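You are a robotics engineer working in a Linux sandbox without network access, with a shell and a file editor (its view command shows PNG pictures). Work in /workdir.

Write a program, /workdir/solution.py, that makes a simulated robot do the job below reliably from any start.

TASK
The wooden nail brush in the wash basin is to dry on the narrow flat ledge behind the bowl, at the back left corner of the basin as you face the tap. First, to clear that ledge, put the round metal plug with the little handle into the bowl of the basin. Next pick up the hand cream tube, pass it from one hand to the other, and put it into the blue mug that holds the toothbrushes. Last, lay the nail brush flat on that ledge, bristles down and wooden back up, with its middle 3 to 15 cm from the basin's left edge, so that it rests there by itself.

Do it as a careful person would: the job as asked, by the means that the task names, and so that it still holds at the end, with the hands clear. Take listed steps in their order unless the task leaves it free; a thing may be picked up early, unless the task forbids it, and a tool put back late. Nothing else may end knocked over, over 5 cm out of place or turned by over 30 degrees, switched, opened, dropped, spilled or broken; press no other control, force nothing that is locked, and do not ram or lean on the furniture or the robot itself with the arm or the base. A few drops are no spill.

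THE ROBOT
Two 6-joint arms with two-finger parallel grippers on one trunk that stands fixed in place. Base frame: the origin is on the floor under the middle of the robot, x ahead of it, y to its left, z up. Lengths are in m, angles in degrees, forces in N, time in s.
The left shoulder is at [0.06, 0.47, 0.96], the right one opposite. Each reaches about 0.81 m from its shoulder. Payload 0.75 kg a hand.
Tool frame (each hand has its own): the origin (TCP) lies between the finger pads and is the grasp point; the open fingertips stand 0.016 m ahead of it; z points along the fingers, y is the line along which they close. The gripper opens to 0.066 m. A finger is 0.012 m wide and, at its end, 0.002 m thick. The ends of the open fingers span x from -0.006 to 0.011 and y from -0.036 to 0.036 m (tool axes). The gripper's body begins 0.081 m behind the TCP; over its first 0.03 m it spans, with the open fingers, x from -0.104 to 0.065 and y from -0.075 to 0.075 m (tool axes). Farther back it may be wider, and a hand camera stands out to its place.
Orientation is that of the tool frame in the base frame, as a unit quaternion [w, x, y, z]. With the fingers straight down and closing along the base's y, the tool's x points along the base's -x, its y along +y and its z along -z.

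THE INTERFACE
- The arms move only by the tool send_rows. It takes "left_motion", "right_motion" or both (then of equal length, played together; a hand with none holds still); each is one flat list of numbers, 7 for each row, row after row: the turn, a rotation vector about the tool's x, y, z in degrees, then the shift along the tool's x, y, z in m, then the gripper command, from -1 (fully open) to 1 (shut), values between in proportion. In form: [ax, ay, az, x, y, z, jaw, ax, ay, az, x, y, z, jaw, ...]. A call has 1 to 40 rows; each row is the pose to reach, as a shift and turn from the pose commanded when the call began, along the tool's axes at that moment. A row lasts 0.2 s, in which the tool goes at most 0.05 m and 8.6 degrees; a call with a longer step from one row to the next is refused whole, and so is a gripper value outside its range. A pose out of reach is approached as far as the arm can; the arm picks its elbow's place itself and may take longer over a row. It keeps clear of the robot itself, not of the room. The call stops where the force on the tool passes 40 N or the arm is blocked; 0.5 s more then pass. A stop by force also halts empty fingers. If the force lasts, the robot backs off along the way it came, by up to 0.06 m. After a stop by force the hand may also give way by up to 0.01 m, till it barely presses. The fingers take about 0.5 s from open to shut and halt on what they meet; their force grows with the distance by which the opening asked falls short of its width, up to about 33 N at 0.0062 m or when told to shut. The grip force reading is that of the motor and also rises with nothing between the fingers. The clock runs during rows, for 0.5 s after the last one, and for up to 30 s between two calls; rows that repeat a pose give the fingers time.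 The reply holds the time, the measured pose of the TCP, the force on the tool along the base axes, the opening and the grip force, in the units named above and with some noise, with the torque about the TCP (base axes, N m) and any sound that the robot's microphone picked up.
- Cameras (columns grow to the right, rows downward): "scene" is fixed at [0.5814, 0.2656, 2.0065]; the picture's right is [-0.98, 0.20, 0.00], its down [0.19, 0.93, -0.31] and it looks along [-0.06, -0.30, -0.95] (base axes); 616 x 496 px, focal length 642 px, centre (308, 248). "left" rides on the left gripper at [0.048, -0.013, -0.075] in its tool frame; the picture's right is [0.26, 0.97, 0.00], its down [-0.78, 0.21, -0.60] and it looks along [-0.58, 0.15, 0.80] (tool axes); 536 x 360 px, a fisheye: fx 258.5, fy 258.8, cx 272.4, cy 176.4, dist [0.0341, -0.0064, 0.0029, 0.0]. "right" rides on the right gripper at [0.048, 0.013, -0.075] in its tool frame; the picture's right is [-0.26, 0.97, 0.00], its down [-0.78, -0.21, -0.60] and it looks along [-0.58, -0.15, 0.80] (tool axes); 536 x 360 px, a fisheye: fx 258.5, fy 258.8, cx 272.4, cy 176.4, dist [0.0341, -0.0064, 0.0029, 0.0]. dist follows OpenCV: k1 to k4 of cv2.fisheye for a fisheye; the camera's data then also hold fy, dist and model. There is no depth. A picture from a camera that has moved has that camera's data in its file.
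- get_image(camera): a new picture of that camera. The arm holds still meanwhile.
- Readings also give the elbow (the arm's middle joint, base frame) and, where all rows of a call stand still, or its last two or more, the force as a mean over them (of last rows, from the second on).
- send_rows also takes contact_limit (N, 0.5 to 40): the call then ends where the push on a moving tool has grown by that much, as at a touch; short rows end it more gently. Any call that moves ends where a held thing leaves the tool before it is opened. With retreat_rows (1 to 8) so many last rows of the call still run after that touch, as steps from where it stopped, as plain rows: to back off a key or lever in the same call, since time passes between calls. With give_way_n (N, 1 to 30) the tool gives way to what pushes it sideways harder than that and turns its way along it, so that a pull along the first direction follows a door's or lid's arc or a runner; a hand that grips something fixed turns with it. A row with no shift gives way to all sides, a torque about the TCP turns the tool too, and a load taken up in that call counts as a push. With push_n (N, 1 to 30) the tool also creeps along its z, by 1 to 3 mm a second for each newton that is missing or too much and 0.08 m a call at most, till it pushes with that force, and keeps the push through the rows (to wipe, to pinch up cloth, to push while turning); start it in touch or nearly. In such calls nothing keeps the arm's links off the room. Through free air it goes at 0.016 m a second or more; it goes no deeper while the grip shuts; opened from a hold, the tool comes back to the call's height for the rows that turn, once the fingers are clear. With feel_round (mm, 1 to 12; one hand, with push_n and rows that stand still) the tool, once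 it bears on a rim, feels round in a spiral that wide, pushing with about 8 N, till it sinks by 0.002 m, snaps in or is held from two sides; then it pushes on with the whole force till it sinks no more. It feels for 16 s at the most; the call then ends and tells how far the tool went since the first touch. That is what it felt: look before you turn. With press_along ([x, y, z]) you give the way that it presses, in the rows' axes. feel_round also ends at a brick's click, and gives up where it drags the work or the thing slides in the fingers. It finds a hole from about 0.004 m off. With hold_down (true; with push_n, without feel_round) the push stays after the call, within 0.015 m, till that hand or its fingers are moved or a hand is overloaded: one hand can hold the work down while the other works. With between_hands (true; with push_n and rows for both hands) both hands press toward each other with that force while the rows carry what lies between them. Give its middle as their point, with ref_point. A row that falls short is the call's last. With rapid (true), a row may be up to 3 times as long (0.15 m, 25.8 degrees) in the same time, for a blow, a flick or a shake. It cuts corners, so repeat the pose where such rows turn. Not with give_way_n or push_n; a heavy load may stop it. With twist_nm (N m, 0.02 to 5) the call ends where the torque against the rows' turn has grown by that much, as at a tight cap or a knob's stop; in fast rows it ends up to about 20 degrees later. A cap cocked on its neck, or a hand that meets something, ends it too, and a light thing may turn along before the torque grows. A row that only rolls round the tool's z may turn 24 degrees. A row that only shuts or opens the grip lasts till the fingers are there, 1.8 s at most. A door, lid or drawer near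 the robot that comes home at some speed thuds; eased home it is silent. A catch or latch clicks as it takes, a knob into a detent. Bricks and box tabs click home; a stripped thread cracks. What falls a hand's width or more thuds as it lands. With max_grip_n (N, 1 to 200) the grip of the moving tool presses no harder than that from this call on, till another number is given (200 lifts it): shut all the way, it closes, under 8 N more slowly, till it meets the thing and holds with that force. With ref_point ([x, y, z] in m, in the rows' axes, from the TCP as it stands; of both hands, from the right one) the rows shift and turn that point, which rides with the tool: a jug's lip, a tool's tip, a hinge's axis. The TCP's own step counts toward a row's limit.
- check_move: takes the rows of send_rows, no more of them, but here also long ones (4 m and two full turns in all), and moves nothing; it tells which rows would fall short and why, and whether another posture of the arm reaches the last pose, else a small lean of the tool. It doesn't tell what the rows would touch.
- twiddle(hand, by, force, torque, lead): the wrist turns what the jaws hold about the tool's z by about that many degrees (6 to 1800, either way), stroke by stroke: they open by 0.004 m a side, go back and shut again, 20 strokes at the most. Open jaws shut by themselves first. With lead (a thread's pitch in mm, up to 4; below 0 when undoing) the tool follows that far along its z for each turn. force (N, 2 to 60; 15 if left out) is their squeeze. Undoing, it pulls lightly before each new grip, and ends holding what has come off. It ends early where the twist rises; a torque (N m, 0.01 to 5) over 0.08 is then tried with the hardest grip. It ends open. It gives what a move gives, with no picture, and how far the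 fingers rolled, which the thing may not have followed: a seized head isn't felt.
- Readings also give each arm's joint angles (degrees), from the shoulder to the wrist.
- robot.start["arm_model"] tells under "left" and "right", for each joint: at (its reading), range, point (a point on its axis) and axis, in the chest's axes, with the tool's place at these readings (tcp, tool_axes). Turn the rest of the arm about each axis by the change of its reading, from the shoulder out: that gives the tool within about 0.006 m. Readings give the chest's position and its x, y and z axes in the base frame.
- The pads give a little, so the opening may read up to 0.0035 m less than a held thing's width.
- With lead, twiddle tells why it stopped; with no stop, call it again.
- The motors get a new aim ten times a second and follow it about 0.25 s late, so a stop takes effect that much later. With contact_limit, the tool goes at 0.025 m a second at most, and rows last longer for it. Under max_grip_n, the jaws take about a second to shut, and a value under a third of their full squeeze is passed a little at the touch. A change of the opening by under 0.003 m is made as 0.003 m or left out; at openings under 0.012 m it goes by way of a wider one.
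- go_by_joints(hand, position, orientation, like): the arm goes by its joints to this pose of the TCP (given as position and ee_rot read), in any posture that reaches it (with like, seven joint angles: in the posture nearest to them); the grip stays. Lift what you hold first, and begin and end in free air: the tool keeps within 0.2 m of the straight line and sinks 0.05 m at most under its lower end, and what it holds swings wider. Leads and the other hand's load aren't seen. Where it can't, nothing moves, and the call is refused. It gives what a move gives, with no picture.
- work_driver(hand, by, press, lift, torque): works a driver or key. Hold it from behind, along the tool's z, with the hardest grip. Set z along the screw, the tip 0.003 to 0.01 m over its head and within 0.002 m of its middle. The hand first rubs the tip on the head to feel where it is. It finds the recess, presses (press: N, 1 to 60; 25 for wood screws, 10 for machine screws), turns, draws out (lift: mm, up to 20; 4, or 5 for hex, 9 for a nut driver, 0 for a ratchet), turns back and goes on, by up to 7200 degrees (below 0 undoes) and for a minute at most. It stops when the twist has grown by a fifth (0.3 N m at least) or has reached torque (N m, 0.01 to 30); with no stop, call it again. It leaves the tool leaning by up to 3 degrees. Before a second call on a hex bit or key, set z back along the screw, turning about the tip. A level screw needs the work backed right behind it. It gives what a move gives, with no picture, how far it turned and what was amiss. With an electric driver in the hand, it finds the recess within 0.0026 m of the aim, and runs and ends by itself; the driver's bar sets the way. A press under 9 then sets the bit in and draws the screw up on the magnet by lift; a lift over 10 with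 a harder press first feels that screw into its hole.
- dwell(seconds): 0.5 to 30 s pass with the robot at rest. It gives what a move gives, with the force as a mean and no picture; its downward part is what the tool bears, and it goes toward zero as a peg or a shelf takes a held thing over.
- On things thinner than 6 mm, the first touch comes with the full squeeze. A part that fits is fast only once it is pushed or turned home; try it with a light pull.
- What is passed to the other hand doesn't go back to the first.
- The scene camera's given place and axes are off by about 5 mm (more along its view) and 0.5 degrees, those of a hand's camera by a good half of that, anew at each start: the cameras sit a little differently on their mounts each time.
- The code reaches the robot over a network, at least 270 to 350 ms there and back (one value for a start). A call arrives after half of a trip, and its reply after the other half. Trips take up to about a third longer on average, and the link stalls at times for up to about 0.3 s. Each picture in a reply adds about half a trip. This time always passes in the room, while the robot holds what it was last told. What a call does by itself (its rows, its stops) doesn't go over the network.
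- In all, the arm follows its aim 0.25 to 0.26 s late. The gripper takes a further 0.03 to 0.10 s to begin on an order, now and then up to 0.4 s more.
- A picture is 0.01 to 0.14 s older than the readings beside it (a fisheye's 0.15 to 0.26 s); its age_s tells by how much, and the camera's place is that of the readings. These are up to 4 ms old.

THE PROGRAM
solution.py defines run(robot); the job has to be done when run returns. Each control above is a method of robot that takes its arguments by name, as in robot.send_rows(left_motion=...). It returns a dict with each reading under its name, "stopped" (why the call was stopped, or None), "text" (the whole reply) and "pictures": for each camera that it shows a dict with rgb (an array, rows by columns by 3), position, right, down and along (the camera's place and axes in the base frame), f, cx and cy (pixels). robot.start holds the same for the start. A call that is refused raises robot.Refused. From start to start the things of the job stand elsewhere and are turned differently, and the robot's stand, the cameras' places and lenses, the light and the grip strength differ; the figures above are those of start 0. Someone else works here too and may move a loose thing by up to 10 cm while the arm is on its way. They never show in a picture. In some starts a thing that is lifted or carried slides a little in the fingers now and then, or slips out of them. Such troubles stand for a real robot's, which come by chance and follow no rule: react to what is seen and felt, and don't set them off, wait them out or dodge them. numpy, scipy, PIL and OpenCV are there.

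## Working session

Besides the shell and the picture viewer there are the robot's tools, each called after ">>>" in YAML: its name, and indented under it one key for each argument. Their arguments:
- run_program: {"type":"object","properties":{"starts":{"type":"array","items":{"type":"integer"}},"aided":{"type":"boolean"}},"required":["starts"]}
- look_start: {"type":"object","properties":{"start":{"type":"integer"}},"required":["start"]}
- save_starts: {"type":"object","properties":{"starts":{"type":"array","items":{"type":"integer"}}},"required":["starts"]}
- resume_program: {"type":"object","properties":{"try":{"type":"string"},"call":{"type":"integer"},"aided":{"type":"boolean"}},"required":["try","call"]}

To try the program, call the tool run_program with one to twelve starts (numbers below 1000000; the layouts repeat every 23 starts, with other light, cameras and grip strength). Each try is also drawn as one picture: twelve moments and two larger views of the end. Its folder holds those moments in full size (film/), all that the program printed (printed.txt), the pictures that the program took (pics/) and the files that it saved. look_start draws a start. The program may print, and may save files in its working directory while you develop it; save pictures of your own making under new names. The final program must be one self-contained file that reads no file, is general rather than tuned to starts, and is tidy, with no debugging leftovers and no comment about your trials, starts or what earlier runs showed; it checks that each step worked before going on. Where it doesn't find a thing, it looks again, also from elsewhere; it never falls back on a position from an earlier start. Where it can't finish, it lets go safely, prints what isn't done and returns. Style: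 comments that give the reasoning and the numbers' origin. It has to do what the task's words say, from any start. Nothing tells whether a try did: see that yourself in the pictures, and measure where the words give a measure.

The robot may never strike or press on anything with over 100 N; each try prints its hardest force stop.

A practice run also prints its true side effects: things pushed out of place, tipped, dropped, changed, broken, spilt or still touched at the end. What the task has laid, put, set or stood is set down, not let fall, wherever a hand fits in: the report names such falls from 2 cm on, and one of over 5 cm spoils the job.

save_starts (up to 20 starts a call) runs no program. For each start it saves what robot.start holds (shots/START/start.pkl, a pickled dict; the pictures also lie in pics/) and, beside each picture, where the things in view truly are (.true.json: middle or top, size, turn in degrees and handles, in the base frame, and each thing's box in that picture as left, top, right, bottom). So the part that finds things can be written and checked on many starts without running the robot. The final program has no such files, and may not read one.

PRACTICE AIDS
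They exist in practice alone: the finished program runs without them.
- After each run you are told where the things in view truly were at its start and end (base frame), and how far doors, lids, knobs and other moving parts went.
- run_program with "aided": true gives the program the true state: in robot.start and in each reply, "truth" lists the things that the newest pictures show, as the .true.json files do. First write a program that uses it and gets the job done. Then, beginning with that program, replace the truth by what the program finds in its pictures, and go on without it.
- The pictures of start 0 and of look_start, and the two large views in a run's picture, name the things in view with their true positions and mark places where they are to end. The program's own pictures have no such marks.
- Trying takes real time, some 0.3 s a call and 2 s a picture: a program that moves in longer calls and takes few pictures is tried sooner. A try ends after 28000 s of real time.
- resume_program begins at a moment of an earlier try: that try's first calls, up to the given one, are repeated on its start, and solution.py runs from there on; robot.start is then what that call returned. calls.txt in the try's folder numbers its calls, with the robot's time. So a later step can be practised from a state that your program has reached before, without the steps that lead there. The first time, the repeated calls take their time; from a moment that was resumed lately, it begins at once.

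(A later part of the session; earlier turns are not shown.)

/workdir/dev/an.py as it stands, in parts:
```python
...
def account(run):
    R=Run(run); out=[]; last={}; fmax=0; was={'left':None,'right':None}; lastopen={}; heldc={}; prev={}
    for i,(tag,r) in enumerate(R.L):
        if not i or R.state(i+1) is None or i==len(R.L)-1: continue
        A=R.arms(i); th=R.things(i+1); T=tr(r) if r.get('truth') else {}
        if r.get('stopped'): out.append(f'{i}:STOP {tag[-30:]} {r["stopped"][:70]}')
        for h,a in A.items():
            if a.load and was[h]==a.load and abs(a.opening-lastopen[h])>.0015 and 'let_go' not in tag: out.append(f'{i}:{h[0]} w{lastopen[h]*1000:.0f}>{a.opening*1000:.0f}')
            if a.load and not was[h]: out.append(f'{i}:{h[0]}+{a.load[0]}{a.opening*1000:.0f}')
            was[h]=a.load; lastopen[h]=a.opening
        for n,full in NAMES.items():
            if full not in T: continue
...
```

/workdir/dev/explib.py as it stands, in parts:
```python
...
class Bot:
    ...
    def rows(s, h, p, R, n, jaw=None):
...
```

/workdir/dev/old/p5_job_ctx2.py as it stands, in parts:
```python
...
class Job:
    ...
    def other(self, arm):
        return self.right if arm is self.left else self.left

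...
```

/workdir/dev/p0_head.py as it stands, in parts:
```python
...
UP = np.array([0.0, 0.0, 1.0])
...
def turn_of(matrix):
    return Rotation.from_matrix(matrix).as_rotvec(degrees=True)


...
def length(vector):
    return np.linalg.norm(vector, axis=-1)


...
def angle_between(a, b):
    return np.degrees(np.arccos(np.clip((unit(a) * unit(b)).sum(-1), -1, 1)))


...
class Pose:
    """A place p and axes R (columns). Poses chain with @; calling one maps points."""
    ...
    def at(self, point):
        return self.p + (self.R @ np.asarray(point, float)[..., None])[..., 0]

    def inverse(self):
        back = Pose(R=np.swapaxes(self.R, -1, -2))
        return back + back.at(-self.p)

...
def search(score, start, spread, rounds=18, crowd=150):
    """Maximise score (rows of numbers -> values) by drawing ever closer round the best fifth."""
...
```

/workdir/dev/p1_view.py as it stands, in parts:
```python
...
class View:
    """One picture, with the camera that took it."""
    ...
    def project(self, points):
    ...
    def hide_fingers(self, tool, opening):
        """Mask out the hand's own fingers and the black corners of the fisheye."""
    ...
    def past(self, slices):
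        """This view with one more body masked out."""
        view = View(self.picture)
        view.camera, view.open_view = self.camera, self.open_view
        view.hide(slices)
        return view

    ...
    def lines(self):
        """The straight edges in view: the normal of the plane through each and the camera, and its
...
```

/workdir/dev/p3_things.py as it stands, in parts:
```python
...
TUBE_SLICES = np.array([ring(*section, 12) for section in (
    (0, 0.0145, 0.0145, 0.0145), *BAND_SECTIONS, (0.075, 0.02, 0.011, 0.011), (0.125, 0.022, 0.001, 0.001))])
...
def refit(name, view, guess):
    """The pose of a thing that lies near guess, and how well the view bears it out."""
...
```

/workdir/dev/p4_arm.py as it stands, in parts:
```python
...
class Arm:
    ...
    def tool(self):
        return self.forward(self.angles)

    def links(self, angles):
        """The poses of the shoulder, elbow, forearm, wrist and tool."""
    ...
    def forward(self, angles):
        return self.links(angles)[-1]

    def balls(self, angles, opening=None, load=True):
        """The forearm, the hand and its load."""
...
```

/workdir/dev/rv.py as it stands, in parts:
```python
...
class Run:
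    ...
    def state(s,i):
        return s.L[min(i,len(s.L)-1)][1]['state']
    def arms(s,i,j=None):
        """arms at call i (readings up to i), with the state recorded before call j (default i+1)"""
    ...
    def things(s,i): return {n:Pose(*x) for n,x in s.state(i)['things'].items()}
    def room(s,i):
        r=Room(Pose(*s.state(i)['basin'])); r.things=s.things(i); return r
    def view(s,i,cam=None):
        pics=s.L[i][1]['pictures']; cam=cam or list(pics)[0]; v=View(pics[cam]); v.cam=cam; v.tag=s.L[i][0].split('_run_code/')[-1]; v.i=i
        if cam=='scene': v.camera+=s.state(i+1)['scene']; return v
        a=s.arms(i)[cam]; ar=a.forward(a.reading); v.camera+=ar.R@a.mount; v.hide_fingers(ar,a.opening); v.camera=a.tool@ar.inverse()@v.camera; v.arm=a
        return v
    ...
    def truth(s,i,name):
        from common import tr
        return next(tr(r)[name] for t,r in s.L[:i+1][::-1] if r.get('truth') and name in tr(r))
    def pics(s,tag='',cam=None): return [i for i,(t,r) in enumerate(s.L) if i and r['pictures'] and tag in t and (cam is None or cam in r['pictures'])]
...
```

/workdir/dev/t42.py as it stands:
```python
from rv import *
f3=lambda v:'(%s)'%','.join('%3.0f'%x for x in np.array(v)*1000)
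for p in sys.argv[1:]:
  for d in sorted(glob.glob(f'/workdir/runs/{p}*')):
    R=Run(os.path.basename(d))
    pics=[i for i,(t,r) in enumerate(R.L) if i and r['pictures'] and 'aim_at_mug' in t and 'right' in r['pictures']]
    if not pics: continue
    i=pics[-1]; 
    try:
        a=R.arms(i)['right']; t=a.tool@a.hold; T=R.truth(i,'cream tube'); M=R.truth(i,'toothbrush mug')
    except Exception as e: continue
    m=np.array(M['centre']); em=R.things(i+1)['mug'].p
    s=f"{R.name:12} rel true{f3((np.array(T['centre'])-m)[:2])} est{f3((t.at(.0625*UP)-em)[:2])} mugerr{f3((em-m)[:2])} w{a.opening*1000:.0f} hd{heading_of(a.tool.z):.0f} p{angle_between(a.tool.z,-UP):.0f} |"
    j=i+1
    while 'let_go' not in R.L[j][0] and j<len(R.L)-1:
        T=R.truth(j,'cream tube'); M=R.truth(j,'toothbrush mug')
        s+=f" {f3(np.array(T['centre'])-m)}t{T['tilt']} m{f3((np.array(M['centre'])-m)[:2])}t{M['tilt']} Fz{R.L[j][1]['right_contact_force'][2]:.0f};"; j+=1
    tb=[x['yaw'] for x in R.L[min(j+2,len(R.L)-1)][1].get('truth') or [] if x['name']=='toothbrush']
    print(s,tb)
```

>>> run_program:
  starts: [46,51,53]
  aided: true

```text
start 46: the program ran to its end; ended at 238 s after 92 calls; force stops 0; side effects: none; picture: runs/028_start46/film.png
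truly, at the start (base frame, m): plug middle [0.668, 0.205, 0.824], turned 146.0 degrees; wash basin top [0.467, -0.057, 0.706], turned -90.0 degrees; cream tube middle [0.669, 0.121, 0.874], turned 107.0 degrees; toothbrush mug middle [0.686, -0.272, 0.865], turned -90.0 degrees; nail brush middle [0.46, 0.03, 0.723], turned -90.0 degrees; basin ledge top [0.682, 0.153, 0.812], turned -90.0 degrees; basin tap middle [0.663, -0.057, 0.925], turned to -0.0 degrees (shut 0.0, open 28.0)
truly, at the end (base frame, m): plug middle [0.451, -0.095, 0.718], turned 76.0 degrees; wash basin top [0.467, -0.057, 0.706], turned -90.0 degrees; cream tube middle [0.683, -0.261, 0.878], turned -23.0 degrees; toothbrush mug middle [0.684, -0.276, 0.865], turned -88.0 degrees; nail brush middle [0.678, 0.151, 0.829], turned -31.0 degrees; basin ledge top [0.682, 0.153, 0.812], turned -90.0 degrees; hand towel loop middle [0.703, 0.326, 1.033], turned -90.0 degrees; toothbrush middle [0.672, -0.296, 0.905], turned -81.0 degrees; toothbrush middle [0.694, -0.295, 0.904], turned -102.0 degrees; basin tap middle [0.663, -0.057, 0.925], turned to -0.0 degrees (shut 0.0, open 28.0); hand towel middle [0.695, 0.326, 0.754], its own corners [[0.699, 0.326, 1.007], [0.739, 0.268, 0.745], [0.677, 0.355, 0.55], [0.739, 0.335, 0.66]], 10% lying open
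truly, parts that move: basin tap turns from 0 (shut) to 28 (open) degrees: -0 at the start, -0 to -0 on the way, -0 at the end; sea breeze hand soap pump slides from 0 (shut) to 12 (open) mm: -0 at the start, -0 to -0 on the way, -0 at the end; pendant light switch turns from 0 (shut) to 7 (open) degrees: 7 at the start, 7 to 7 on the way, 7 at the end; extractor fan switch turns from 0 (shut) to 7 (open) degrees: -0 at the start, -0 to -0 on the way, -0 at the end; basin light switch turns from 0 (shut) to 7 (open) degrees: 7 at the start, 7 to 7 on the way, 7 at the end
The job is done.

start 51: the program ran to its end; ended at 361 s after 137 calls; force stops 0; side effects: none; picture: runs/028_start51/film.png
truly, at the start (base frame, m): plug middle [0.694, 0.2, 0.824], turned -179.0 degrees; wash basin top [0.467, -0.057, 0.706], turned -90.0 degrees; cream tube middle [0.663, 0.139, 0.874], turned 18.0 degrees; toothbrush mug middle [0.686, -0.272, 0.865], turned -90.0 degrees; nail brush middle [0.46, 0.03, 0.723], turned -90.0 degrees; basin ledge top [0.682, 0.153, 0.812], turned -90.0 degrees; basin tap middle [0.663, -0.057, 0.925], turned to -0.0 degrees (shut 0.0, open 28.0); sea breeze hand soap pump middle [0.682, 0.031, 0.974], slid to -0.0 (shut 0.0, open 0.012)
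truly, at the end (base frame, m): plug middle [0.421, -0.096, 0.718], turned 81.0 degrees; wash basin top [0.467, -0.057, 0.706], turned -90.0 degrees; cream tube middle [0.683, -0.259, 0.879], turned 133.0 degrees; toothbrush mug middle [0.686, -0.274, 0.865], turned -88.0 degrees; nail brush middle [0.671, 0.127, 0.829], turned -43.0 degrees; basin ledge top [0.682, 0.153, 0.812], turned -90.0 degrees; hand towel loop middle [0.703, 0.326, 1.033], turned -90.0 degrees; extractor fan switch middle [0.729, 0.403, 1.14], turned to -0.0 degrees (shut 0.0, open 7.0); basin light switch middle [0.729, 0.474, 1.14], turned to 7.0 degrees (shut 0.0, open 7.0); toothbrush middle [0.69, -0.293, 0.901], turned -128.0 degrees; pendant light switch middle [0.729, 0.545, 1.14], turned to 7.0 degrees (shut 0.0, open 7.0); toothbrush middle [0.698, -0.273, 0.899], turned 3.0 degrees; basin tap middle [0.663, -0.057, 0.925], turned to -0.0 degrees (shut 0.0, open 28.0)
truly, parts that move: basin tap turns from 0 (shut) to 28 (open) degrees: -0 at the start, -0 to -0 on the way, -0 at the end; sea breeze hand soap pump slides from 0 (shut) to 12 (open) mm: -0 at the start, -0 to -0 on the way, -0 at the end; extractor fan switch turns from 0 (shut) to 7 (open) degrees: -0 at the start, -0 to -0 on the way, -0 at the end; basin light switch turns from 0 (shut) to 7 (open) degrees: 7 at the start, 7 to 7 on the way, 7 at the end; pendant light switch turns from 0 (shut) to 7 (open) degrees: 7 at the start, 7 to 7 on the way, 7 at the end
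Trouble in moving the plug: the tube had to be put aside first.
Trouble in moving the plug: the plug slipped out of the left hand.
The job is done.

start 53: the program ran to its end; ended at 317 s after 111 calls; force stops 0; side effects: none; picture: runs/028_start53/film.png
truly, at the start (base frame, m): plug middle [0.663, 0.189, 0.824], turned 98.0 degrees; wash basin top [0.467, -0.057, 0.706], turned -90.0 degrees; cream tube middle [0.687, 0.121, 0.874], turned 16.0 degrees; toothbrush mug middle [0.686, -0.272, 0.865], turned -90.0 degrees; nail brush middle [0.46, 0.03, 0.723], turned -90.0 degrees; basin ledge top [0.682, 0.153, 0.812], turned -90.0 degrees; basin tap middle [0.663, -0.057, 0.925], turned to -0.0 degrees (shut 0.0, open 28.0); sea breeze hand soap pump middle [0.682, 0.031, 0.974], slid to -0.0 (shut 0.0, open 0.012)
truly, at the end (base frame, m): plug middle [0.398, -0.052, 0.718], turned 3.0 degrees; wash basin top [0.467, -0.057, 0.706], turned -90.0 degrees; cream tube middle [0.673, -0.267, 0.879], turned 152.0 degrees; toothbrush mug middle [0.685, -0.275, 0.865], turned -82.0 degrees; nail brush middle [0.671, 0.153, 0.829], turned -20.0 degrees; basin ledge top [0.682, 0.153, 0.812], turned -90.0 degrees; hand towel loop middle [0.703, 0.326, 1.033], turned -90.0 degrees; extractor fan switch middle [0.729, 0.403, 1.14], turned to -0.0 degrees (shut 0.0, open 7.0); basin light switch middle [0.729, 0.474, 1.14], turned to 7.0 degrees (shut 0.0, open 7.0); toothbrush middle [0.689, -0.278, 0.902], turned 9.0 degrees; toothbrush middle [0.69, -0.29, 0.899], turned -101.0 degrees; basin tap middle [0.663, -0.057, 0.925], turned to -0.0 degrees (shut 0.0, open 28.0); hand towel middle [0.695, 0.327, 0.754], its own corners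 [[0.699, 0.326, 1.007], [0.739, 0.268, 0.745], [0.677, 0.355, 0.55], [0.739, 0.335, 0.66]], 10% lying open
truly, parts that move: basin tap turns from 0 (shut) to 28 (open) degrees: -0 at the start, -0 to -0 on the way, -0 at the end; sea breeze hand soap pump slides from 0 (shut) to 12 (open) mm: -0 at the start, -0 to -0 on the way, -0 at the end; extractor fan switch turns from 0 (shut) to 7 (open) degrees: -0 at the start, -0 to -0 on the way, -0 at the end; basin light switch turns from 0 (shut) to 7 (open) degrees: 7 at the start, 7 to 7 on the way, 7 at the end
Trouble in moving the tube: the mug is no longer where it was.
The job is done.
```

```bash
cd /workdir/dev; export OMP_NUM_THREADS=1 OPENBLAS_NUM_THREADS=1; python an.py 028; python t42.py 013 014 015 016 018 021 022 028
```

```text
013_start0   rel true(-11, 14) est( -5, 11) mugerr(  2,  1) w12 hd-28 p76 | (-13, 17, 34)t3 m( -4,  2)t4 Fz4; [-78.0, -92.0]
013_start11  rel true( -8, 15) est( -8, 12) mugerr( -1,  2) w11 hd7 p80 | ( -9, 13, 29)t1 m( -1, -1)t0 Fz5; ( -6, 13, 28)t1 m(  0, -1)t0 Fz6; [-76.0, -92.0]
013_start14  rel true(-10, 12) est( -6, 10) mugerr(  0,  1) w11 hd-31 p72 | (-11, 15, 31)t1 m( -1,  1)t2 Fz5; [-99.0, -101.0]
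013_start17  rel true( -9, 16) est( -7, 11) mugerr( -2,  4) w10 hd-31 p78 | (-12, 18, 28)t11 m( -7, 14)t0 Fz4; [-89.0, -95.0]
014_start10  rel true( -6, 14) est( -8, 10) mugerr(  1,  0) w9 hd-17 p75 | ( -3, 12, 22)t2 m( -2, -4)t0 Fz4; [-89.0, -104.0]
014_start12  rel true( -7, 11) est( -6,  9) mugerr( -3,  1) w10 hd-29 p71 | ( -7, 11, 27)t1 m( -2, -4)t0 Fz5; [-74.0, -96.0]
014_start2   rel true( -1, 12) est( -4, 11) mugerr(  0,  0) w11 hd-34 p72 | ( -3, 11, 24)t3 m( -1, -2)t0 Fz4; [-69.0, -81.0]
014_start3   rel true( -3,  9) est( -6,  8) mugerr(  3, -1) w9 hd-20 p85 | ( -3, 13, 20)t4 m(  0,  0)t0 Fz5; [-83.0, -96.0]
014_start4   rel true( -4, 15) est( -5, 11) mugerr(  2,  2) w12 hd-34 p73 | ( -6, 14, 27)t1 m( -1, -1)t0 Fz4; [-80.0, -98.0]
014_start5   rel true( -4, 14) est( -7, 10) mugerr(  6,  4) w13 hd-30 p69 | ( -2,  9, 29)t2 m( -2, -4)t0 Fz4; [-85.0, -103.0]
014_start8   rel true( -3, 10) est( -6,  7) mugerr(  1,  4) w10 hd-31 p72 | ( -1, 14, 24)t3 m(  0,  0)t0 Fz5; [-80.0, -91.0]
014_start9   rel true( -2, 12) est( -7,  6) mugerr(  0,  4) w12 hd-29 p73 | ( -1, 17, 28)t1 m(  0,  0)t0 Fz2; [-86.0, -98.0]
015_start13  rel true( -4, 14) est( -6,  9) mugerr( -3,  2) w11 hd-29 p77 | ( -3, 14, 28)t3 m( -1, -2)t0 Fz3; [-87.0, -102.0]
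015_start15  rel true( -4,  6) est( -6,  5) mugerr(  4, -1) w12 hd-31 p69 | ( -4, 13, 24)t1 m( -1, -4)t0 Fz4; [-73.0, -88.0]
015_start16  rel true( -4, 12) est( -6, 11) mugerr(  0,  0) w11 hd-31 p76 | ( -3,  7, 24)t3 m( -2, -4)t0 Fz4; [-79.0, -101.0]
015_start18  rel true( -4, 11) est( -6,  8) mugerr(  1,  3) w11 hd-31 p79 | ( -4, 13, 27)t2 m( -2, -5)t0 Fz5; [-81.0, -100.0]
015_start19  rel true( -3,  9) est( -6,  7) mugerr( -0,  3) w10 hd-25 p72 | ( -3, 14, 24)t2 m( -1, -3)t0 Fz5; ( -3,  9, 19)t2 m( -1, -3)t0 Fz4; [-96.0, -107.0]
015_start20  rel true( -6, 12) est( -4,  9) mugerr(  4,  7) w11 hd-14 p72 | ( -7, 13, 28)t1 m( -2, -3)t0 Fz5; [-82.0, -102.0]
015_start21  rel true( -5, 12) est( -5, 10) mugerr(  2,  3) w11 hd-25 p71 | ( -6, 13, 25)t0 m( -1, -3)t0 Fz4; [-91.0, -105.0]
015_start22  rel true( -3, 10) est( -5, 10) mugerr(  3, -1) w12 hd-36 p78 | ( -2, 11, 30)t7 m(  0,  0)t0 Fz5; [-76.0, -88.0]
015_start3   rel true(  0, 15) est( -6, 10) mugerr(  2,  1) w12 hd-23 p71 | ( -1, 15, 24)t2 m(  0, -1)t0 Fz4; [-78.0, -91.0]
015_start6   rel true( -5, 10) est( -6,  8) mugerr( -2,  0) w9 hd-20 p80 | ( -6, 13, 19)t1 m( -2, -3)t0 Fz6; [-81.0, -98.0]
016_start1   rel true( -5, 14) est( -5, 11) mugerr(  3,  3) w10 hd-15 p74 | ( -5, 16, 25)t1 m( -1, -1)t0 Fz5; [-86.0, -100.0]
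016_start15  rel true( -7, 11) est( -8, 10) mugerr(  4,  1) w11 hd-33 p70 | ( -4,  7, 19)t1 m( -2, -4)t0 Fz4; [-59.0, -75.0]
016_start2   rel true(  1, 10) est( -8,  7) mugerr(  6,  2) w4 hd-28 p71 | (  5, 16, 57)t4 m(  0,  0)t0 Fz18; ( -4, 14, 15)t7 m(  0,  0)t0 Fz15; ( -4, 12, 15)t7 m(  0,  0)t0 Fz-2; [-78.0, -93.0]
018_start10  rel true( -5, 10) est( -7,  8) mugerr( -1, -1) w11 hd-16 p76 | ( -5, 13, 25)t2 m( -1, -1)t0 Fz5; [-88.0, -95.0]
018_start12  rel true( -1, 11) est( -6,  8) mugerr(  4,  3) w11 hd-32 p69 | (  0, 11, 24)t2 m( -1, -4)t0 Fz3; [-70.0, -85.0]
018_start8   rel true( -2, 10) est( -6,  8) mugerr(  2,  4) w10 hd-28 p72 | ( -1, 12, 26)t3 m( -1, -3)t0 Fz5; [-73.0, -88.0]
018_start9   rel true( -4, 16) est( -5,  6) mugerr( -6,  6) w13 hd-25 p67 | ( -3, 20, 63)t15 m( -7, 14)t15 Fz16; ( -9, 20, 26)t6 m( -1, 12)t1 Fz15; (-10, 20, 26)t6 m( -2, 12)t2 Fz0; [-158.0, -128.0]
021_start6   rel true( -6,  9) est( -5,  5) mugerr( -2,  3) w38 hd-27 p73 | ( -9, 12, 39)t3 m( -2, -2)t0 Fz5; [-80.0, -101.0]
022_start20  rel true( -9,  9) est( -7,  9) mugerr(  2,  4) w12 hd-16 p77 | (-10,  8, 26)t2 m( -2, -4)t0 Fz4; [-77.0, -98.0]
028_start46  rel true( -6, 12) est( -8, 10) mugerr(  4,  5) w12 hd-29 p65 | ( -3,  8, 29)t1 m( -2, -4)t0 Fz5; [-81.0, -102.0]
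028_start51  rel true( -8,  3) est( -5,  8) mugerr( -3, -7) w10 hd-40 p84 | ( -9,  3, 24)t4 m( -3, -2)t0 Fz4; ( -8,  3, 25)t4 m( -2, -2)t0 Fz8; ( -8,  3, 24)t4 m( -2, -2)t0 Fz-1; [3.0, -128.0]
028_start53  rel true(-21, 13) est( -7,  8) mugerr( -0, -0) w8 hd-34 p71 | (-21, 10, 33)t9 m( -9, -1)t5 Fz5; [9.0, -101.0]Traceback (most recent call last):
  File "/workdir/dev/an.py", line 49, in <module>
    for d in sorted(glob.glob(f'/workdir/runs/{p}*' if '_' not in p else f'/workdir/runs/{p}')): account(os.path.basename(d))
                                                                                                 ~~~~~~~^^^^^^^^^^^^^^^^^^^^^
  File "/workdir/dev/an.py", line 19, in account
    c=np.array(T[full]['centre']); hs=[a for a in R.arms(i,i).values() if a.load==n]
                                                  ~~~~~~^^^^^
  File "/workdir/dev/rv.py", line 17, in arms
    x=st['arms'][h]; a.misreading=x['mis']; a.load=x['load']; a.hold=x['hold'] and Pose(*x['hold']); a.mount=x['mount']
      ~~^^^^^^^^
TypeError: 'NoneType' object is not subscriptable
```

```bash
cd /workdir/dev; export OMP_NUM_THREADS=1 OPENBLAS_NUM_THREADS=1; sed -i 's/if not i or R.state(i+1) is None or/if not i or R.state(i) is None or/' an.py; python an.py 028; python - <<'E'
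from rv import *
for run in ('028_start53','028_start51'):
    R=Run(run); print(run,[(i,list(R.L[i][1]['pictures'])[0][0],R.L[i][0].split('/')[-2:]) for i in R.pics() if 'check_hanging' in R.L[i][0] or 'recover' in R.L[i][0] or 'stow' in R.L[i][0]])
E
```

```text
028_start46 16:l+p14 19:plug SLID(5,-3,-4) carry 23:plug LOST at(451,-95,722) tilt3 move_plug/carry/set_down/move 23-24:plug MOVED(1,-1,-4) tilt0 let_go/grip 36:l+t29 49:r+t13 56:tube SLID(1,4,5) stow_tube 65:tube LOST at(683,-264,894) tilt1 move_tube/stow_tube/move 64-65:mug MOVED(-2,-4,0) tilt0 stow_tube/move 65-66:tube MOVED(0,3,-16) tilt0 let_go/grip 80:l+b35 83:brush SLID(5,3,3) carry 87:brush LOST at(678,152,830) tilt2 move_brush/carry/set_down/move
028_start51 13:grasp plug err(1,-8,-0) 14:l+t30 16:tube SLID(5,-1,2) carry 19:tube LOST at(527,40,769) tilt1 _plug/carry/fetch/make_way/set_down/move 33:grasp plug err(4,-9,2) 34:l+p17 36:held plug err(3,-8,3) 37:STOP ug/carry/set_down/travel/swing stopped in row 1 (left hand): the held thing left the tool; the comman 37:plug LOST at(693,200,824) tilt0 move_plug/carry/set_down/travel/swing 51:grasp plug err(5,-6,0) 52:l+p16 54:held plug err(5,-6,0) 55:plug SLID(-14,-3,-7) carry 56:plug SLID(4,10,-2) carry 57:held plug err(6,-3,-4) 59:plug LOST at(421,-96,719) tilt1 move_plug/carry/set_down/move 62-63:brush MOVED(34,-49,0) tilt0 travel/swing 73:l+t30 91:r+t13 96:r w13>11 96:tube SLID(-6,-3,-12) stow_tube 97:tube SLID(-5,2,-2) stow_tube 98:tube SLID(2,6,0) stow_tube 99:held tube err(-5,-8,3) 104-105:mug MOVED(-3,-2,0) tilt0 stow_tube/move 107:tube LOST at(678,-269,889) tilt4 move_tube/stow_tube/move 107-108:tube MOVED(0,5,-11) tilt0 let_go/grip 108-109:tube MOVED(5,5,1) tilt5 stow_tube/move 126:grasp brush err(8,-2,-3) 127:l+b35 133:brush LOST at(670,128,830) tilt2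 move_brush/carry/set_down/move
028_start53 12:l+p16 15:plug SLID(-2,4,6) carry 20:plug LOST at(398,-52,718) tilt0 move_plug/carry/set_down/move 33:l+t29 35:tube SLID(-2,4,3) pass_tube 36:tube SLID(4,3,3) pass_tube 51:r+t11 55:held tube err(-0,12,-3) 62:held tube err(13,-20,-20) 67:held tube err(17,-13,-21) 69:held tube err(17,-15,-19) 75:held tube err(12,-7,-9) 79:held tube err(13,-4,-12) 81:held tube err(13,-5,-12) 82:tube LOST at(665,-262,898) tilt9 move_tube/stow_tube/move 81-82:mug MOVED(-9,-1,3) tilt5 stow_tube/move 82-83:tube MOVED(7,-6,-19) tilt2 let_go/grip 82-83:mug MOVED(8,-2,-3) tilt0 let_go/grip 97:l+b35 106:brush LOST at(671,153,830) tilt3 move_brush/carry/set_down/move
028_start53 [(55, 'r', ['pass_tube', 'check_hanging']), (58, 'l', ['inspect_tube', 'see_held_tube']), (62, 'r', ['aim_at_mug', 'check_hanging']), (65, 'l', ['inspect_tube', 'see_held_tube']), (67, 'r', ['aim_at_mug', 'check_hanging']), (69, 'r', ['aim_at_mug', 'check_hanging']), (73, 'l', ['inspect_tube', 'see_held_tube']), (75, 'r', ['aim_at_mug', 'check_hanging']), (77, 'l', ['inspect_tube', 'see_held_tube']), (79, 'r', ['aim_at_mug', 'check_hanging']), (81, 'r', ['aim_at_mug', 'check_hanging']), (85, 'r', ['move_tube', 'stow_tube'])]
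028_start51 [(24, 's', ['recover', 'overview']), (40, 's', ['recover', 'overview']), (95, 'r', ['pass_tube', 'check_hanging']), (99, 'r', ['aim_at_mug', 'check_hanging']), (101, 'r', ['aim_at_mug', 'check_hanging']), (104, 'r', ['aim_at_mug', 'check_hanging']), (110, 'r', ['move_tube', 'stow_tube'])]
```

```bash
cd /workdir/dev; export OMP_NUM_THREADS=1 OPENBLAS_NUM_THREADS=1; python rv.py /tmp/a.png 3 0.85 028_start53:55,58,62,65,67,73,75,77,81; python - <<'E'
from rv import *
R=Run('028_start53')
for i in range(50,84):
    try: T=R.truth(i,'cream tube')
    except: continue
    a=R.arms(i)['right']
    if a.load:
        t=a.tool@a.hold; print(i,R.L[i][0].split('/')[-1][:14],'w%.1f'%(a.opening*1000),'true in tool',(a.tool.inverse().at(T['centre'])*1000).round(),'tilt',T['tilt'],'est',(a.hold.at(.0625*UP)*1000).round(),round(angle_between(t.z,UP)),'pads at %.0f'%(1000*a.hold.inverse().at([.003,0,0])[2]))
E
```

```text
51 grip w10.7 true in tool [-38.  -5.   7.] tilt 1 est [-34.  -0.  17.] 2 pads at 104
52 grip w10.7 true in tool [-38.  -5.   7.] tilt 1 est [-34.  -0.  17.] 2 pads at 104
53 move w10.7 true in tool [-38.  -5.   7.] tilt 1 est [-34.  -0.  17.] 2 pads at 104
54 grip w10.7 true in tool [-38.  -5.   7.] tilt 1 est [-34.  -0.  17.] 2 pads at 104
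55 check_hanging w10.7 true in tool [-38.  -5.   7.] tilt 1 est [-35.  -0.  18.] 2 pads at 105
56 swing w10.7 true in tool [-38.  -6.   7.] tilt 1 est [-35.  -0.  18.] 2 pads at 105
57 swing w10.7 true in tool [-39.  -5.   7.] tilt 1 est [-35.  -0.  18.] 2 pads at 105
58 see_held_tube w10.7 true in tool [-39.  -5.   7.] tilt 1 est [-36.  -0.  17.] 2 pads at 105
59 swing w9.4 true in tool [-36. -10.   2.] tilt 4 est [-36.  -0.  17.] 8 pads at 105
60 cross_wrist w9.4 true in tool [-33. -11.  -3.] tilt 3 est [-36.  -0.  17.] 7 pads at 105
61 swing w9.4 true in tool [-30.  -8.  -9.] tilt 8 est [-36.  -0.  17.] 1 pads at 105
62 check_hanging w9.4 true in tool [-30. -11.  -9.] tilt 8 est [-40.  -0.  19.] 1 pads at 109
63 swing w9.4 true in tool [-29. -10.  -8.] tilt 8 est [-40.  -0.  19.] 1 pads at 109
64 swing w9.4 true in tool [-30. -11.  -9.] tilt 8 est [-40.  -0.  19.] 1 pads at 109
65 see_held_tube w9.4 true in tool [-30. -11.  -9.] tilt 8 est [-39.  -0.  20.] 2 pads at 109
66 swing w9.4 true in tool [-30.  -8.  -6.] tilt 5 est [-39.  -0.  20.] 1 pads at 109
67 check_hanging w9.4 true in tool [-29.  -8.  -7.] tilt 5 est [-39.  -0.  20.] 1 pads at 109
68 move w9.4 true in tool [-30.  -9.  -6.] tilt 6 est [-39.  -0.  20.] 0 pads at 109
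69 check_hanging w9.4 true in tool [-30. -10.  -7.] tilt 6 est [-39.  -0.  20.] 0 pads at 109
70 swing w9.4 true in tool [-30.  -9.  -7.] tilt 6 est [-39.  -0.  20.] 0 pads at 109
71 move w9.4 true in tool [-31.  -8.  -7.] tilt 6 est [-39.  -0.  20.] 0 pads at 109
72 swing w9.4 true in tool [-30.  -8.  -6.] tilt 7 est [-39.  -0.  20.] 1 pads at 109
73 see_held_tube w9.4 true in tool [-30.  -8.  -6.] tilt 7 est [-41.  -7.  13.] 13 pads at 109
74 swing w8.2 true in tool [-30. -11. -10.] tilt 18 est [-41.  -7.  13.] 0 pads at 109
75 check_hanging w8.2 true in tool [-40.  -6.  -2.] tilt 18 est [-45.  -7.  14.] 4 pads at 113
76 swing w8.2 true in tool [-38.  -7.  -2.] tilt 18 est [-45.  -7.  14.] 4 pads at 113
77 see_held_tube w8.2 true in tool [-38.  -7.  -2.] tilt 18 est [-44.  -9.  15.] 5 pads at 113
78 swing w8.2 true in tool [-37.  -5.  -2.] tilt 14 est [-44.  -9.  15.] 0 pads at 113
79 check_hanging w8.2 true in tool [-37.  -6.  -1.] tilt 13 est [-44.  -9.  15.] 0 pads at 113
80 move w8.2 true in tool [-39.  -4.  -2.] tilt 14 est [-44.  -9.  15.] 0 pads at 113
81 check_hanging w8.2 true in tool [-38.  -5.  -2.] tilt 14 est [-44.  -9.  15.] 0 pads at 113
```

View /tmp/a.png

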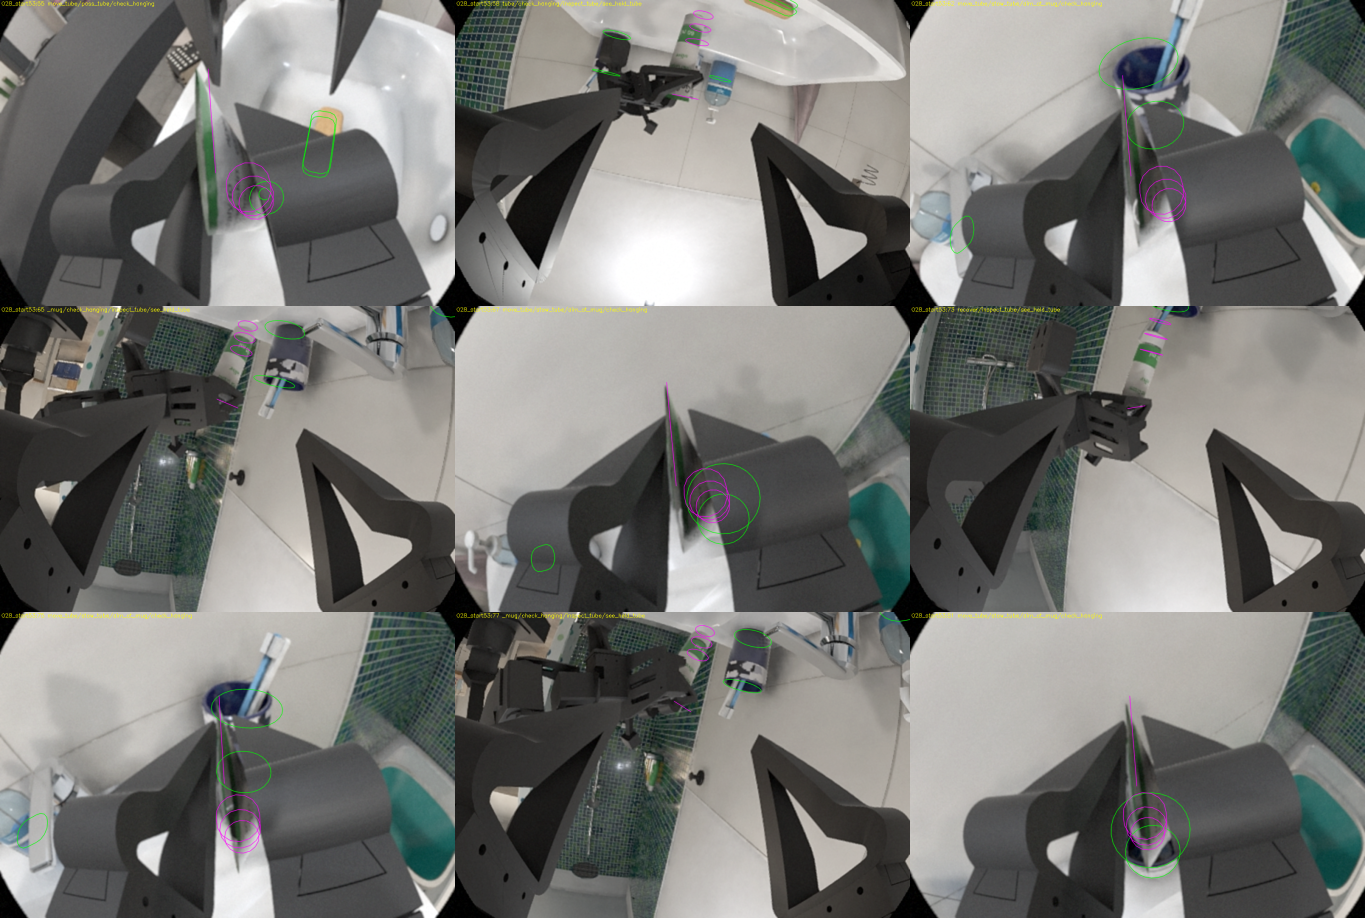

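```bash
cd /workdir/dev; export OMP_NUM_THREADS=1 OPENBLAS_NUM_THREADS=1; cat > t49.py <<'E'
from rv import *
for run in sys.argv[1:]:
    R=Run(run); print(run)
    for i in R.pics(cam='right'):
        if R.state(i+1) is None: continue
        a=R.arms(i)['right']; v=View(R.L[i][1]['pictures']['right']); ar=a.forward(a.reading); v.hide_fingers(ar,a.opening)
        n,s=v.lines(); n=n@R.room(i+1).basin.R
        def ag(rows):
            m=np.abs(n+np.cross(np.radians(rows)[:,None],n)).min(-1); return np.exp(-np.square(m/np.hypot(.008,.7/s))/2)@np.minimum(s/30,2)
        b,val=search(ag,[0,0,0],[3,3,3],rounds=12,crowd=600)
        est=turn_of(a.tool.R@ar.R.T)
        print(i,'q',a.reading.round(),'mis',a.misreading.round(1),'rot est',est.round(1),'own',b.round(1),'%.0f/%.0f of %d'%(ag(est[None])[0],val,len(s)),'dp',((a.tool.p-ar.p)*1000).round())
E
python t49.py 028_start53 028_start46
```

```text
028_start53
2 q [ 61.  21.  53.   0. 107.  61.] mis [ 0.3 -0.1  0.1 -0.7 -0.2  3.2] rot est [-0.2 -0.7 -3.2] own [-0.3 -0.9 -3.3] 45/45 of 134 dp [ 0.  0. -0.]
38 q [13. 40. 77. 68. 94. 58.] mis [ 0.3 -0.3  0.5 -0.7 -0.7  3.3] rot est [-2.3  2.5 -1. ] own [-2.7  1.6  0.3] 44/46 of 151 dp [-2.  1. -3.]
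40 q [15. 39. 74. 64. 93. 62.] mis [ 0.3 -0.5  0.8 -0.4 -1.2  3.3] rot est [-2.2  2.2 -1.8] own [-1.9  5.  -3. ] 33/44 of 146 dp [-1.  2. -2.]
42 q [20. 39. 80. 69. 86. 59.] mis [-0.4 -0.4  0.7  1.6 -1.   4.9] rot est [-1.1  4.4 -3.7] own [-1.1  4.7 -3.6] 52/53 of 149 dp [5. 0. 4.]
44 q [24. 39. 82. 70. 82. 58.] mis [-0.4 -0.4  0.6  1.7 -0.9  4.9] rot est [-1.1  4.5 -3.8] own [-2.4  5.9 -1.5] 50/52 of 141 dp [ 5. -0.  4.]
46 q [26. 39. 84. 70. 78. 57.] mis [-0.5 -0.3  0.5  1.7 -0.8  5. ] rot est [-1.   4.6 -3.9] own [-1.8  5.9 -2.1] 45/47 of 130 dp [ 5. -0.  4.]
48 q [27. 43. 75. 68. 85. 59.] mis [-0.5 -0.3  0.5  1.9 -0.7  5.1] rot est [-1.3  4.6 -3.9] own [-1.8  6.6 -2.8] 41/51 of 138 dp [6. 0. 5.]
50 q [28. 38. 82. 67. 78. 59.] mis [-0.6 -0.2  0.4  2.1 -0.6  5.3] rot est [-0.7  4.9 -4.4] own [-0.7  5.6 -4.1] 49/51 of 122 dp [ 6. -0.  5.]
55 q [28. 38. 83. 67. 77. 59.] mis [-0.7 -0.3  0.4  2.2 -0.6  5.1] rot est [-0.6  4.8 -4.5] own [-2.1  1.5 -1.6] 23/30 of 92 dp [ 7. -0.  6.]
62 q [ 44.  35.  79. 105. -64. 100.] mis [-0.7 -0.5  0.7  2.5 -1.1  4.8] rot est [ 4.8 -0.3 -4.6] own [ 1.  -2.  -1.7] 17/49 of 101 dp [ -4. -12.  -6.]
67 q [ 31.  29.  70. 117. -45.  69.] mis [-0.7 -0.5  0.7  2.5 -1.1  4.7] rot est [ 5.8  0.9 -4.1] own [-0.7 -0.4 -3.8] 13/22 of 55 dp [ -3. -10.  -7.]
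69 q [ 31.  30.  71. 114. -44.  75.] mis [-0.7 -0.5  0.7  2.5 -1.1  4.7] rot est [ 5.7  0.8 -4.1] own [ 1.8 -1.2 -2.2] 9/24 of 57 dp [ -3. -10.  -6.]
75 q [ 47.  37.  79.  98. -71.  98.] mis [ 0.4 -0.6  1.  -0.7 -1.4  3. ] rot est [ 1.3 -1.9 -1.3] own [ 1.1 -2.1 -1.6] 62/62 of 105 dp [-5. -3.  4.]
79 q [ 32.  39.  57. 109. -56.  72.] mis [ 0.4 -0.6  1.  -0.7 -1.4  3. ] rot est [ 1.5 -0.9 -1.8] own [ 2.  -1.2 -1.6] 25/26 of 50 dp [-5. -2.  1.]
81 q [ 34.  46.  47. 109. -66.  72.] mis [ 0.4 -0.6  0.9 -0.7 -1.4  3. ] rot est [ 1.3 -1.3 -1.8] own [ 0.8 -1.7 -2.2] 31/32 of 57 dp [-6. -1.  2.]
85 q [ 42.  42.  67. 104. -70.  92.] mis [ 0.4 -0.6  0.9 -0.7 -1.4  3.1] rot est [ 1.1 -1.9 -1.5] own [ 0.4 -2.5 -2.2] 57/58 of 108 dp [-5. -2.  4.]
028_start46
2 q [ 60.  14.  63.  -0. 104.  60.] mis [-0.6 -0.7  1.1  2.6 -1.6  3.4] rot est [ 2.2  1.6 -3.5] own [ 2.3  1.5 -3.5] 52/52 of 137 dp [-3.  3. -0.]
40 q [ 16.  23. 101.  74.  69.  59.] mis [-0.6 -0.7  1.1  2.5 -1.7  3.3] rot est [ 0.9  3.3 -4.7] own [ 1.1  1.8 -5.2] 33/37 of 157 dp [ 7. -3.  4.]
42 q [16. 25. 97. 73. 72. 59.] mis [-0.5 -0.7  1.2  2.3 -1.7  3. ] rot est [ 0.6  2.9 -4.3] own [ 1.2  1.5 -5.6] 39/43 of 162 dp [ 7. -2.  4.]
44 q [23. 30. 94. 77. 66. 59.] mis [-0.5 -0.7  1.1  2.  -1.6  2.8] rot est [ 0.4  3.  -4.1] own [ 0.1  2.5 -3.3] 40/42 of 165 dp [ 7. -3.  3.]
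46 q [26. 31. 95. 81. 63. 57.] mis [-0.5 -0.8  1.2  2.2 -1.8  2.7] rot est [ 0.3  3.  -4.2] own [ 0.4  2.4 -4.5] 42/42 of 154 dp [ 7. -3.  3.]
48 q [29. 33. 92. 81. 60. 59.] mis [-0.5 -0.7  1.2  2.1 -1.7  2.8] rot est [ 0.3  3.  -4.2] own [-1.8  5.1 -0.5] 36/37 of 142 dp [ 7. -4.  3.]
53 q [29. 34. 92. 81. 60. 59.] mis [-0.4 -0.7  1.1  2.  -1.7  2.8] rot est [ 0.3  3.  -4.1] own [-0.5  2.8 -2.9] 41/43 of 129 dp [ 7. -3.  3.]
57 q [ 43.  36.  77. 107. -61.  99.] mis [-0.5 -0.7  1.   2.1 -1.5  2.9] rot est [ 2.8  0.4 -3.9] own [ 3.4  0.4 -3.6] 39/40 of 99 dp [ -5. -12.  -4.]
62 q [ 32.  40.  56. 109. -55.  83.] mis [-0.5 -0.6  1.   2.1 -1.5  3. ] rot est [ 3.7  0.6 -3.1] own [ 5.5  1.2 -2.7] 16/17 of 50 dp [ -4. -10.  -6.]
64 q [ 33.  46.  47. 114. -62.  76.] mis [-0.5 -0.6  1.   2.1 -1.5  3. ] rot est [ 3.5  0.7 -3.1] own [ 5.3  1.1 -3.2] 18/20 of 52 dp [-5. -9. -6.]
68 q [ 41.  38.  69. 108. -62.  94.] mis [-0.5 -0.6  1.   2.1 -1.5  3. ] rot est [ 3.1  0.4 -3.7] own [ 2.9  0.2 -4.3] 36/37 of 86 dp [ -5. -11.  -5.]
```

```bash
cd /workdir/dev; export OMP_NUM_THREADS=1 OPENBLAS_NUM_THREADS=1; cat > t50.py <<'E'
"""cache the lines of all hand pictures of the logged runs"""
from rv import *
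from multiprocessing import Pool
def one(run):
    R=Run(run); out={'left':[], 'right':[]}
    first=next(i for i in range(1,len(R.L)) if R.state(i) is not None)
    for i,(t,r) in enumerate(R.L):
        for cam in ('left','right'):
            if cam not in r['pictures'] or (i==0 and first>1): continue
            j=max(i+1,first); A=R.arms(i,j); a=A[cam]; v=View(r['pictures'][cam]); ar=a.forward(a.reading); v.camera+=ar.R@a.mount; v.hide_fingers(ar,a.opening)
            n,s=v.lines(); B=R.room(j).basin.R
            # the same with the other arm masked
            b=a.other.balls(a.other.angles); keep=b.places
            px=v.project(b.places); rad=b.radii/ (length(b.places-v.camera.p)/v.focal[0]); front=((b.places-v.camera.p)@v.camera.z)>0.02
            m=np.zeros(v.rgb.shape[:2],np.uint8)
            for p,q in zip(px[front],rad[front]): cv2.circle(m,tuple(int(x) for x in p),int(q*1.2+6),1,-1)
            v.open_view=v.open_view*(1-m); n2,s2=v.lines()
            ch=a.links(a.reading); J=np.array([UP,ch[0].y,ch[1].y,ch[2].z,ch[3].y,ch[4].z]); W=np.array([[-0.33,0,0,1,0,0],[0.13*a.side,0.43,-0.68,0,1,0],[0,0,0,0,0,1]])
            f=lambda n,s:(n@B,np.cross(np.radians(W@J),n[:,None])@B,s)
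            out[cam].append(dict(i=i,tag=t.split('/')[-1],q=a.reading,lines=f(n,s),masked=f(n2,s2),W=W,mis=a.misreading))
    return run,out
if __name__=='__main__':
    runs=[os.path.basename(d) for p in ('013','014','015','016','018','028') for d in sorted(glob.glob(f'/workdir/runs/{p}*'))]
    pickle.dump(dict(Pool(2).map(one,runs)),open('/tmp/lines.pkl','wb')); print(len(runs))
E
time python t50.py
```

```text
34
real	1m11.257s
user	2m6.001s
sys	0m5.170s
```

```bash
cd /workdir/dev; export OMP_NUM_THREADS=1 OPENBLAS_NUM_THREADS=1; cat > t51.py <<'E'
from rv import *
from multiprocessing import Pool
D=pickle.load(open('/tmp/lines.pkl','rb'))
A=Run('028_start46').arms(5)
def weights(P,scheme):
    q=np.array([p['q'] for p in P])
    if scheme=='old': return np.ones(len(P))/np.sqrt(len(P))
    near=np.exp(-np.square(length(q[:,None]-q)/scheme)).sum(1); w=1/near
    return w/np.sqrt(w.sum())
def est(P,scheme,key,big=False):
    w=weights(P,scheme); n,c,s=(np.concatenate(x) for x in zip(*[p[key] for p in P])); W=np.minimum(s/30,2)*np.concatenate([np.full(len(p[key][2]),x) for p,x in zip(P,w)])
    n,c,s,W=(x.astype(np.float32) for x in (n,c,s,W))
    best=np.zeros(3)
    for lee,spread,crowd in ((0.017,3,150),(0.008,.75,60)):
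        def ag(rows):
            m=np.abs(n+np.tensordot(rows.astype(np.float32),c,(1,1))).min(-1); return np.exp(-np.square(m/np.hypot(lee,.7/s))/2)@W-np.square(rows/3).sum(-1)/2
        best=search(ag,best,[spread]*3,rounds=10 if big else 7,crowd=crowd*(3 if big else 1))[0]
    return best
S=[('old','lines'),('old','masked'),(30,'lines'),(30,'masked'),(60,'masked')]
def one(run):
    out=[]
    for cam,P in D[run].items():
        a=A[cam]; ref=est(P,30,'masked',True)
        for k in range(2,len(P)+1,1 if cam=='right' else 2):
            p=P[k-1]; T=a.forward(p['q']+ref@p['W']); row=[]
            for sc in S:
                t=a.forward(p['q']+est(P[:k],*sc)@p['W']); row.append((length(t.p-T.p)*1000,length(turn_of(t.R@T.R.T))))
            out.append((run,cam,p['i'],p['tag'],row))
    return out
if __name__=='__main__':
    res=sum(Pool(2).map(one,list(D)),[]); pickle.dump(res,open('/tmp/res.pkl','wb'))
    for cam in ('left','right'):
        E=np.array([r[4] for r in res if r[1]==cam]); print(cam,len(E))
        for j,sc in enumerate(S): print('  ',sc,'pos mean %.1f p95 %.1f max %.1f  >4mm %d | rot mean %.2f p95 %.2f max %.1f'%(E[:,j,0].mean(),np.percentile(E[:,j,0],95),E[:,j,0].max(),(E[:,j,0]>4).sum(),E[:,j,1].mean(),np.percentile(E[:,j,1],95),E[:,j,1].max()))
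E
time python t51.py
```

```text
left 390
   ('old', 'lines') pos mean 1.0 p95 3.2 max 10.4  >4mm 11 | rot mean 0.30 p95 0.81 max 2.0
   ('old', 'masked') pos mean 1.0 p95 3.2 max 10.4  >4mm 11 | rot mean 0.30 p95 0.81 max 2.0
   (30, 'lines') pos mean 0.8 p95 2.7 max 5.3  >4mm 4 | rot mean 0.21 p95 0.61 max 1.3
   (30, 'masked') pos mean 0.8 p95 2.7 max 5.3  >4mm 4 | rot mean 0.21 p95 0.61 max 1.3
   (60, 'masked') pos mean 0.8 p95 3.0 max 5.4  >4mm 3 | rot mean 0.23 p95 0.62 max 1.4
right 378
   ('old', 'lines') pos mean 1.5 p95 4.1 max 14.0  >4mm 21 | rot mean 0.56 p95 1.68 max 5.0
   ('old', 'masked') pos mean 1.5 p95 4.1 max 14.0  >4mm 21 | rot mean 0.56 p95 1.68 max 5.0
   (30, 'lines') pos mean 0.7 p95 2.7 max 3.9  >4mm 0 | rot mean 0.24 p95 0.84 max 1.2
   (30, 'masked') pos mean 0.7 p95 2.7 max 3.9  >4mm 0 | rot mean 0.24 p95 0.84 max 1.2
   (60, 'masked') pos mean 0.9 p95 2.9 max 12.5  >4mm 7 | rot mean 0.30 p95 1.00 max 4.5
real	3m33.473s
user	6m53.255s
sys	0m0.500s
```

```bash
cd /workdir/dev; export OMP_NUM_THREADS=1 OPENBLAS_NUM_THREADS=1; sed -i 's/v.open_view=v.open_view\*(1-m); n2/v.open_view=v.open_view*(1-m); v.blurred={}; n2/' t50.py; python t50.py; cat > t52.py <<'E'
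"""independent check: where things seem to be against where they truly are, for each way to pool the lines"""
import t51
from t51 import *
S=[('old','lines'),(20,'lines'),(30,'lines'),(30,'masked')]
NAMES={'plug':'plug','tube':'cream tube','brush':'nail brush','mug':'toothbrush mug'}; MID={'plug':.012,'tube':.0625,'brush':.017,'mug':.0525}
def one(run):
    R=Run(run); out=[]
    for cam,P in D[run].items():
        for k in range(2,len(P)+1):
            p=P[k-1]; i=p['i']; tag=R.L[i][0]
            if R.state(i) is None: continue
            if cam=='right': name='mug' if 'aim_at_mug' in tag and 'aim_at_mug' not in R.L[P[k-2]['i']][0] else 'tube' if 'watch_crimp' in tag and 'grip' in R.L[i+1][0] else None
            else: name=R.state(i+2)['arms'][cam]['load'] if 'watch' in tag and 'grip' in R.L[i+1][0] else None
            if not name or name not in R.things(i+1): continue
            a=R.arms(i)[cam]; rel=a.tool.inverse().at(R.things(i+1)[name].at(MID[name]*UP)); T=np.array(R.truth(i,NAMES[name])['centre']); row=[]
            for sc in S:
                t=a.forward(p['q']+est(P[:k],*sc)@p['W'])
                if name=='mug':
                    v=R.view(i); v.camera=t@a.tool.inverse()@v.camera; v=v.past((t@a.hold)(TUBE_SLICES)); e=refit('mug',v,Pose(T-MID[name]*UP))[0].at(MID[name]*UP)-T
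                else: e=t.at(rel)-T
                row.append(length(e)*1000)
            out.append((run,cam+name,i,row))
    return out
if __name__=='__main__':
    res=sum(Pool(2).map(one,list(D)),[])
    for kind in sorted({r[1] for r in res}):
        E=np.array([r[3] for r in res if r[1]==kind]); print(kind,len(E),'rms',np.sqrt((E**2).mean(0)).round(1),'max',E.max(0).round(1))
    for r in res:
        if max(r[3])>9: print(r[:3],np.round(r[3]))
E
time python t52.py
```

```text
34
leftbrush 32 rms [4.  3.9 3.9 3.9] max [8.4 8.9 8.7 8.8]
leftplug 35 rms [5.  4.9 4.9 4.9] max [10.3  9.7  9.9  9.9]
lefttube 36 rms [4.9 4.7 4.8 4.8] max [10.8 10.7 10.9 10.9]
rightmug 32 rms [7.  4.9 4.9 4.7] max [20.   9.   8.8  8.9]
righttube 10 rms [6.9 6.7 7.2 7.1] max [11.9 12.  14.9 15.5]
('013_start11', 'rightmug', 59) [9. 9. 9. 9.]
('014_start3', 'rightmug', 118) [12.  8.  8.  8.]
('014_start5', 'leftplug', 13) [9. 9. 9. 9.]
('014_start5', 'lefttube', 36) [11.  9.  9.  9.]
('015_start15', 'lefttube', 31) [11. 11. 11. 11.]
('015_start15', 'rightmug', 59) [11.  7.  7.  7.]
('028_start51', 'leftplug', 33) [10. 10. 10. 10.]
('028_start51', 'rightmug', 99) [12.  6.  6.  5.]
('028_start53', 'righttube', 50) [12. 12. 15. 15.]
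('028_start53', 'rightmug', 62) [20.  4.  3.  2.]
real	1m6.603s
user	1m54.153s
sys	0m9.184s
```

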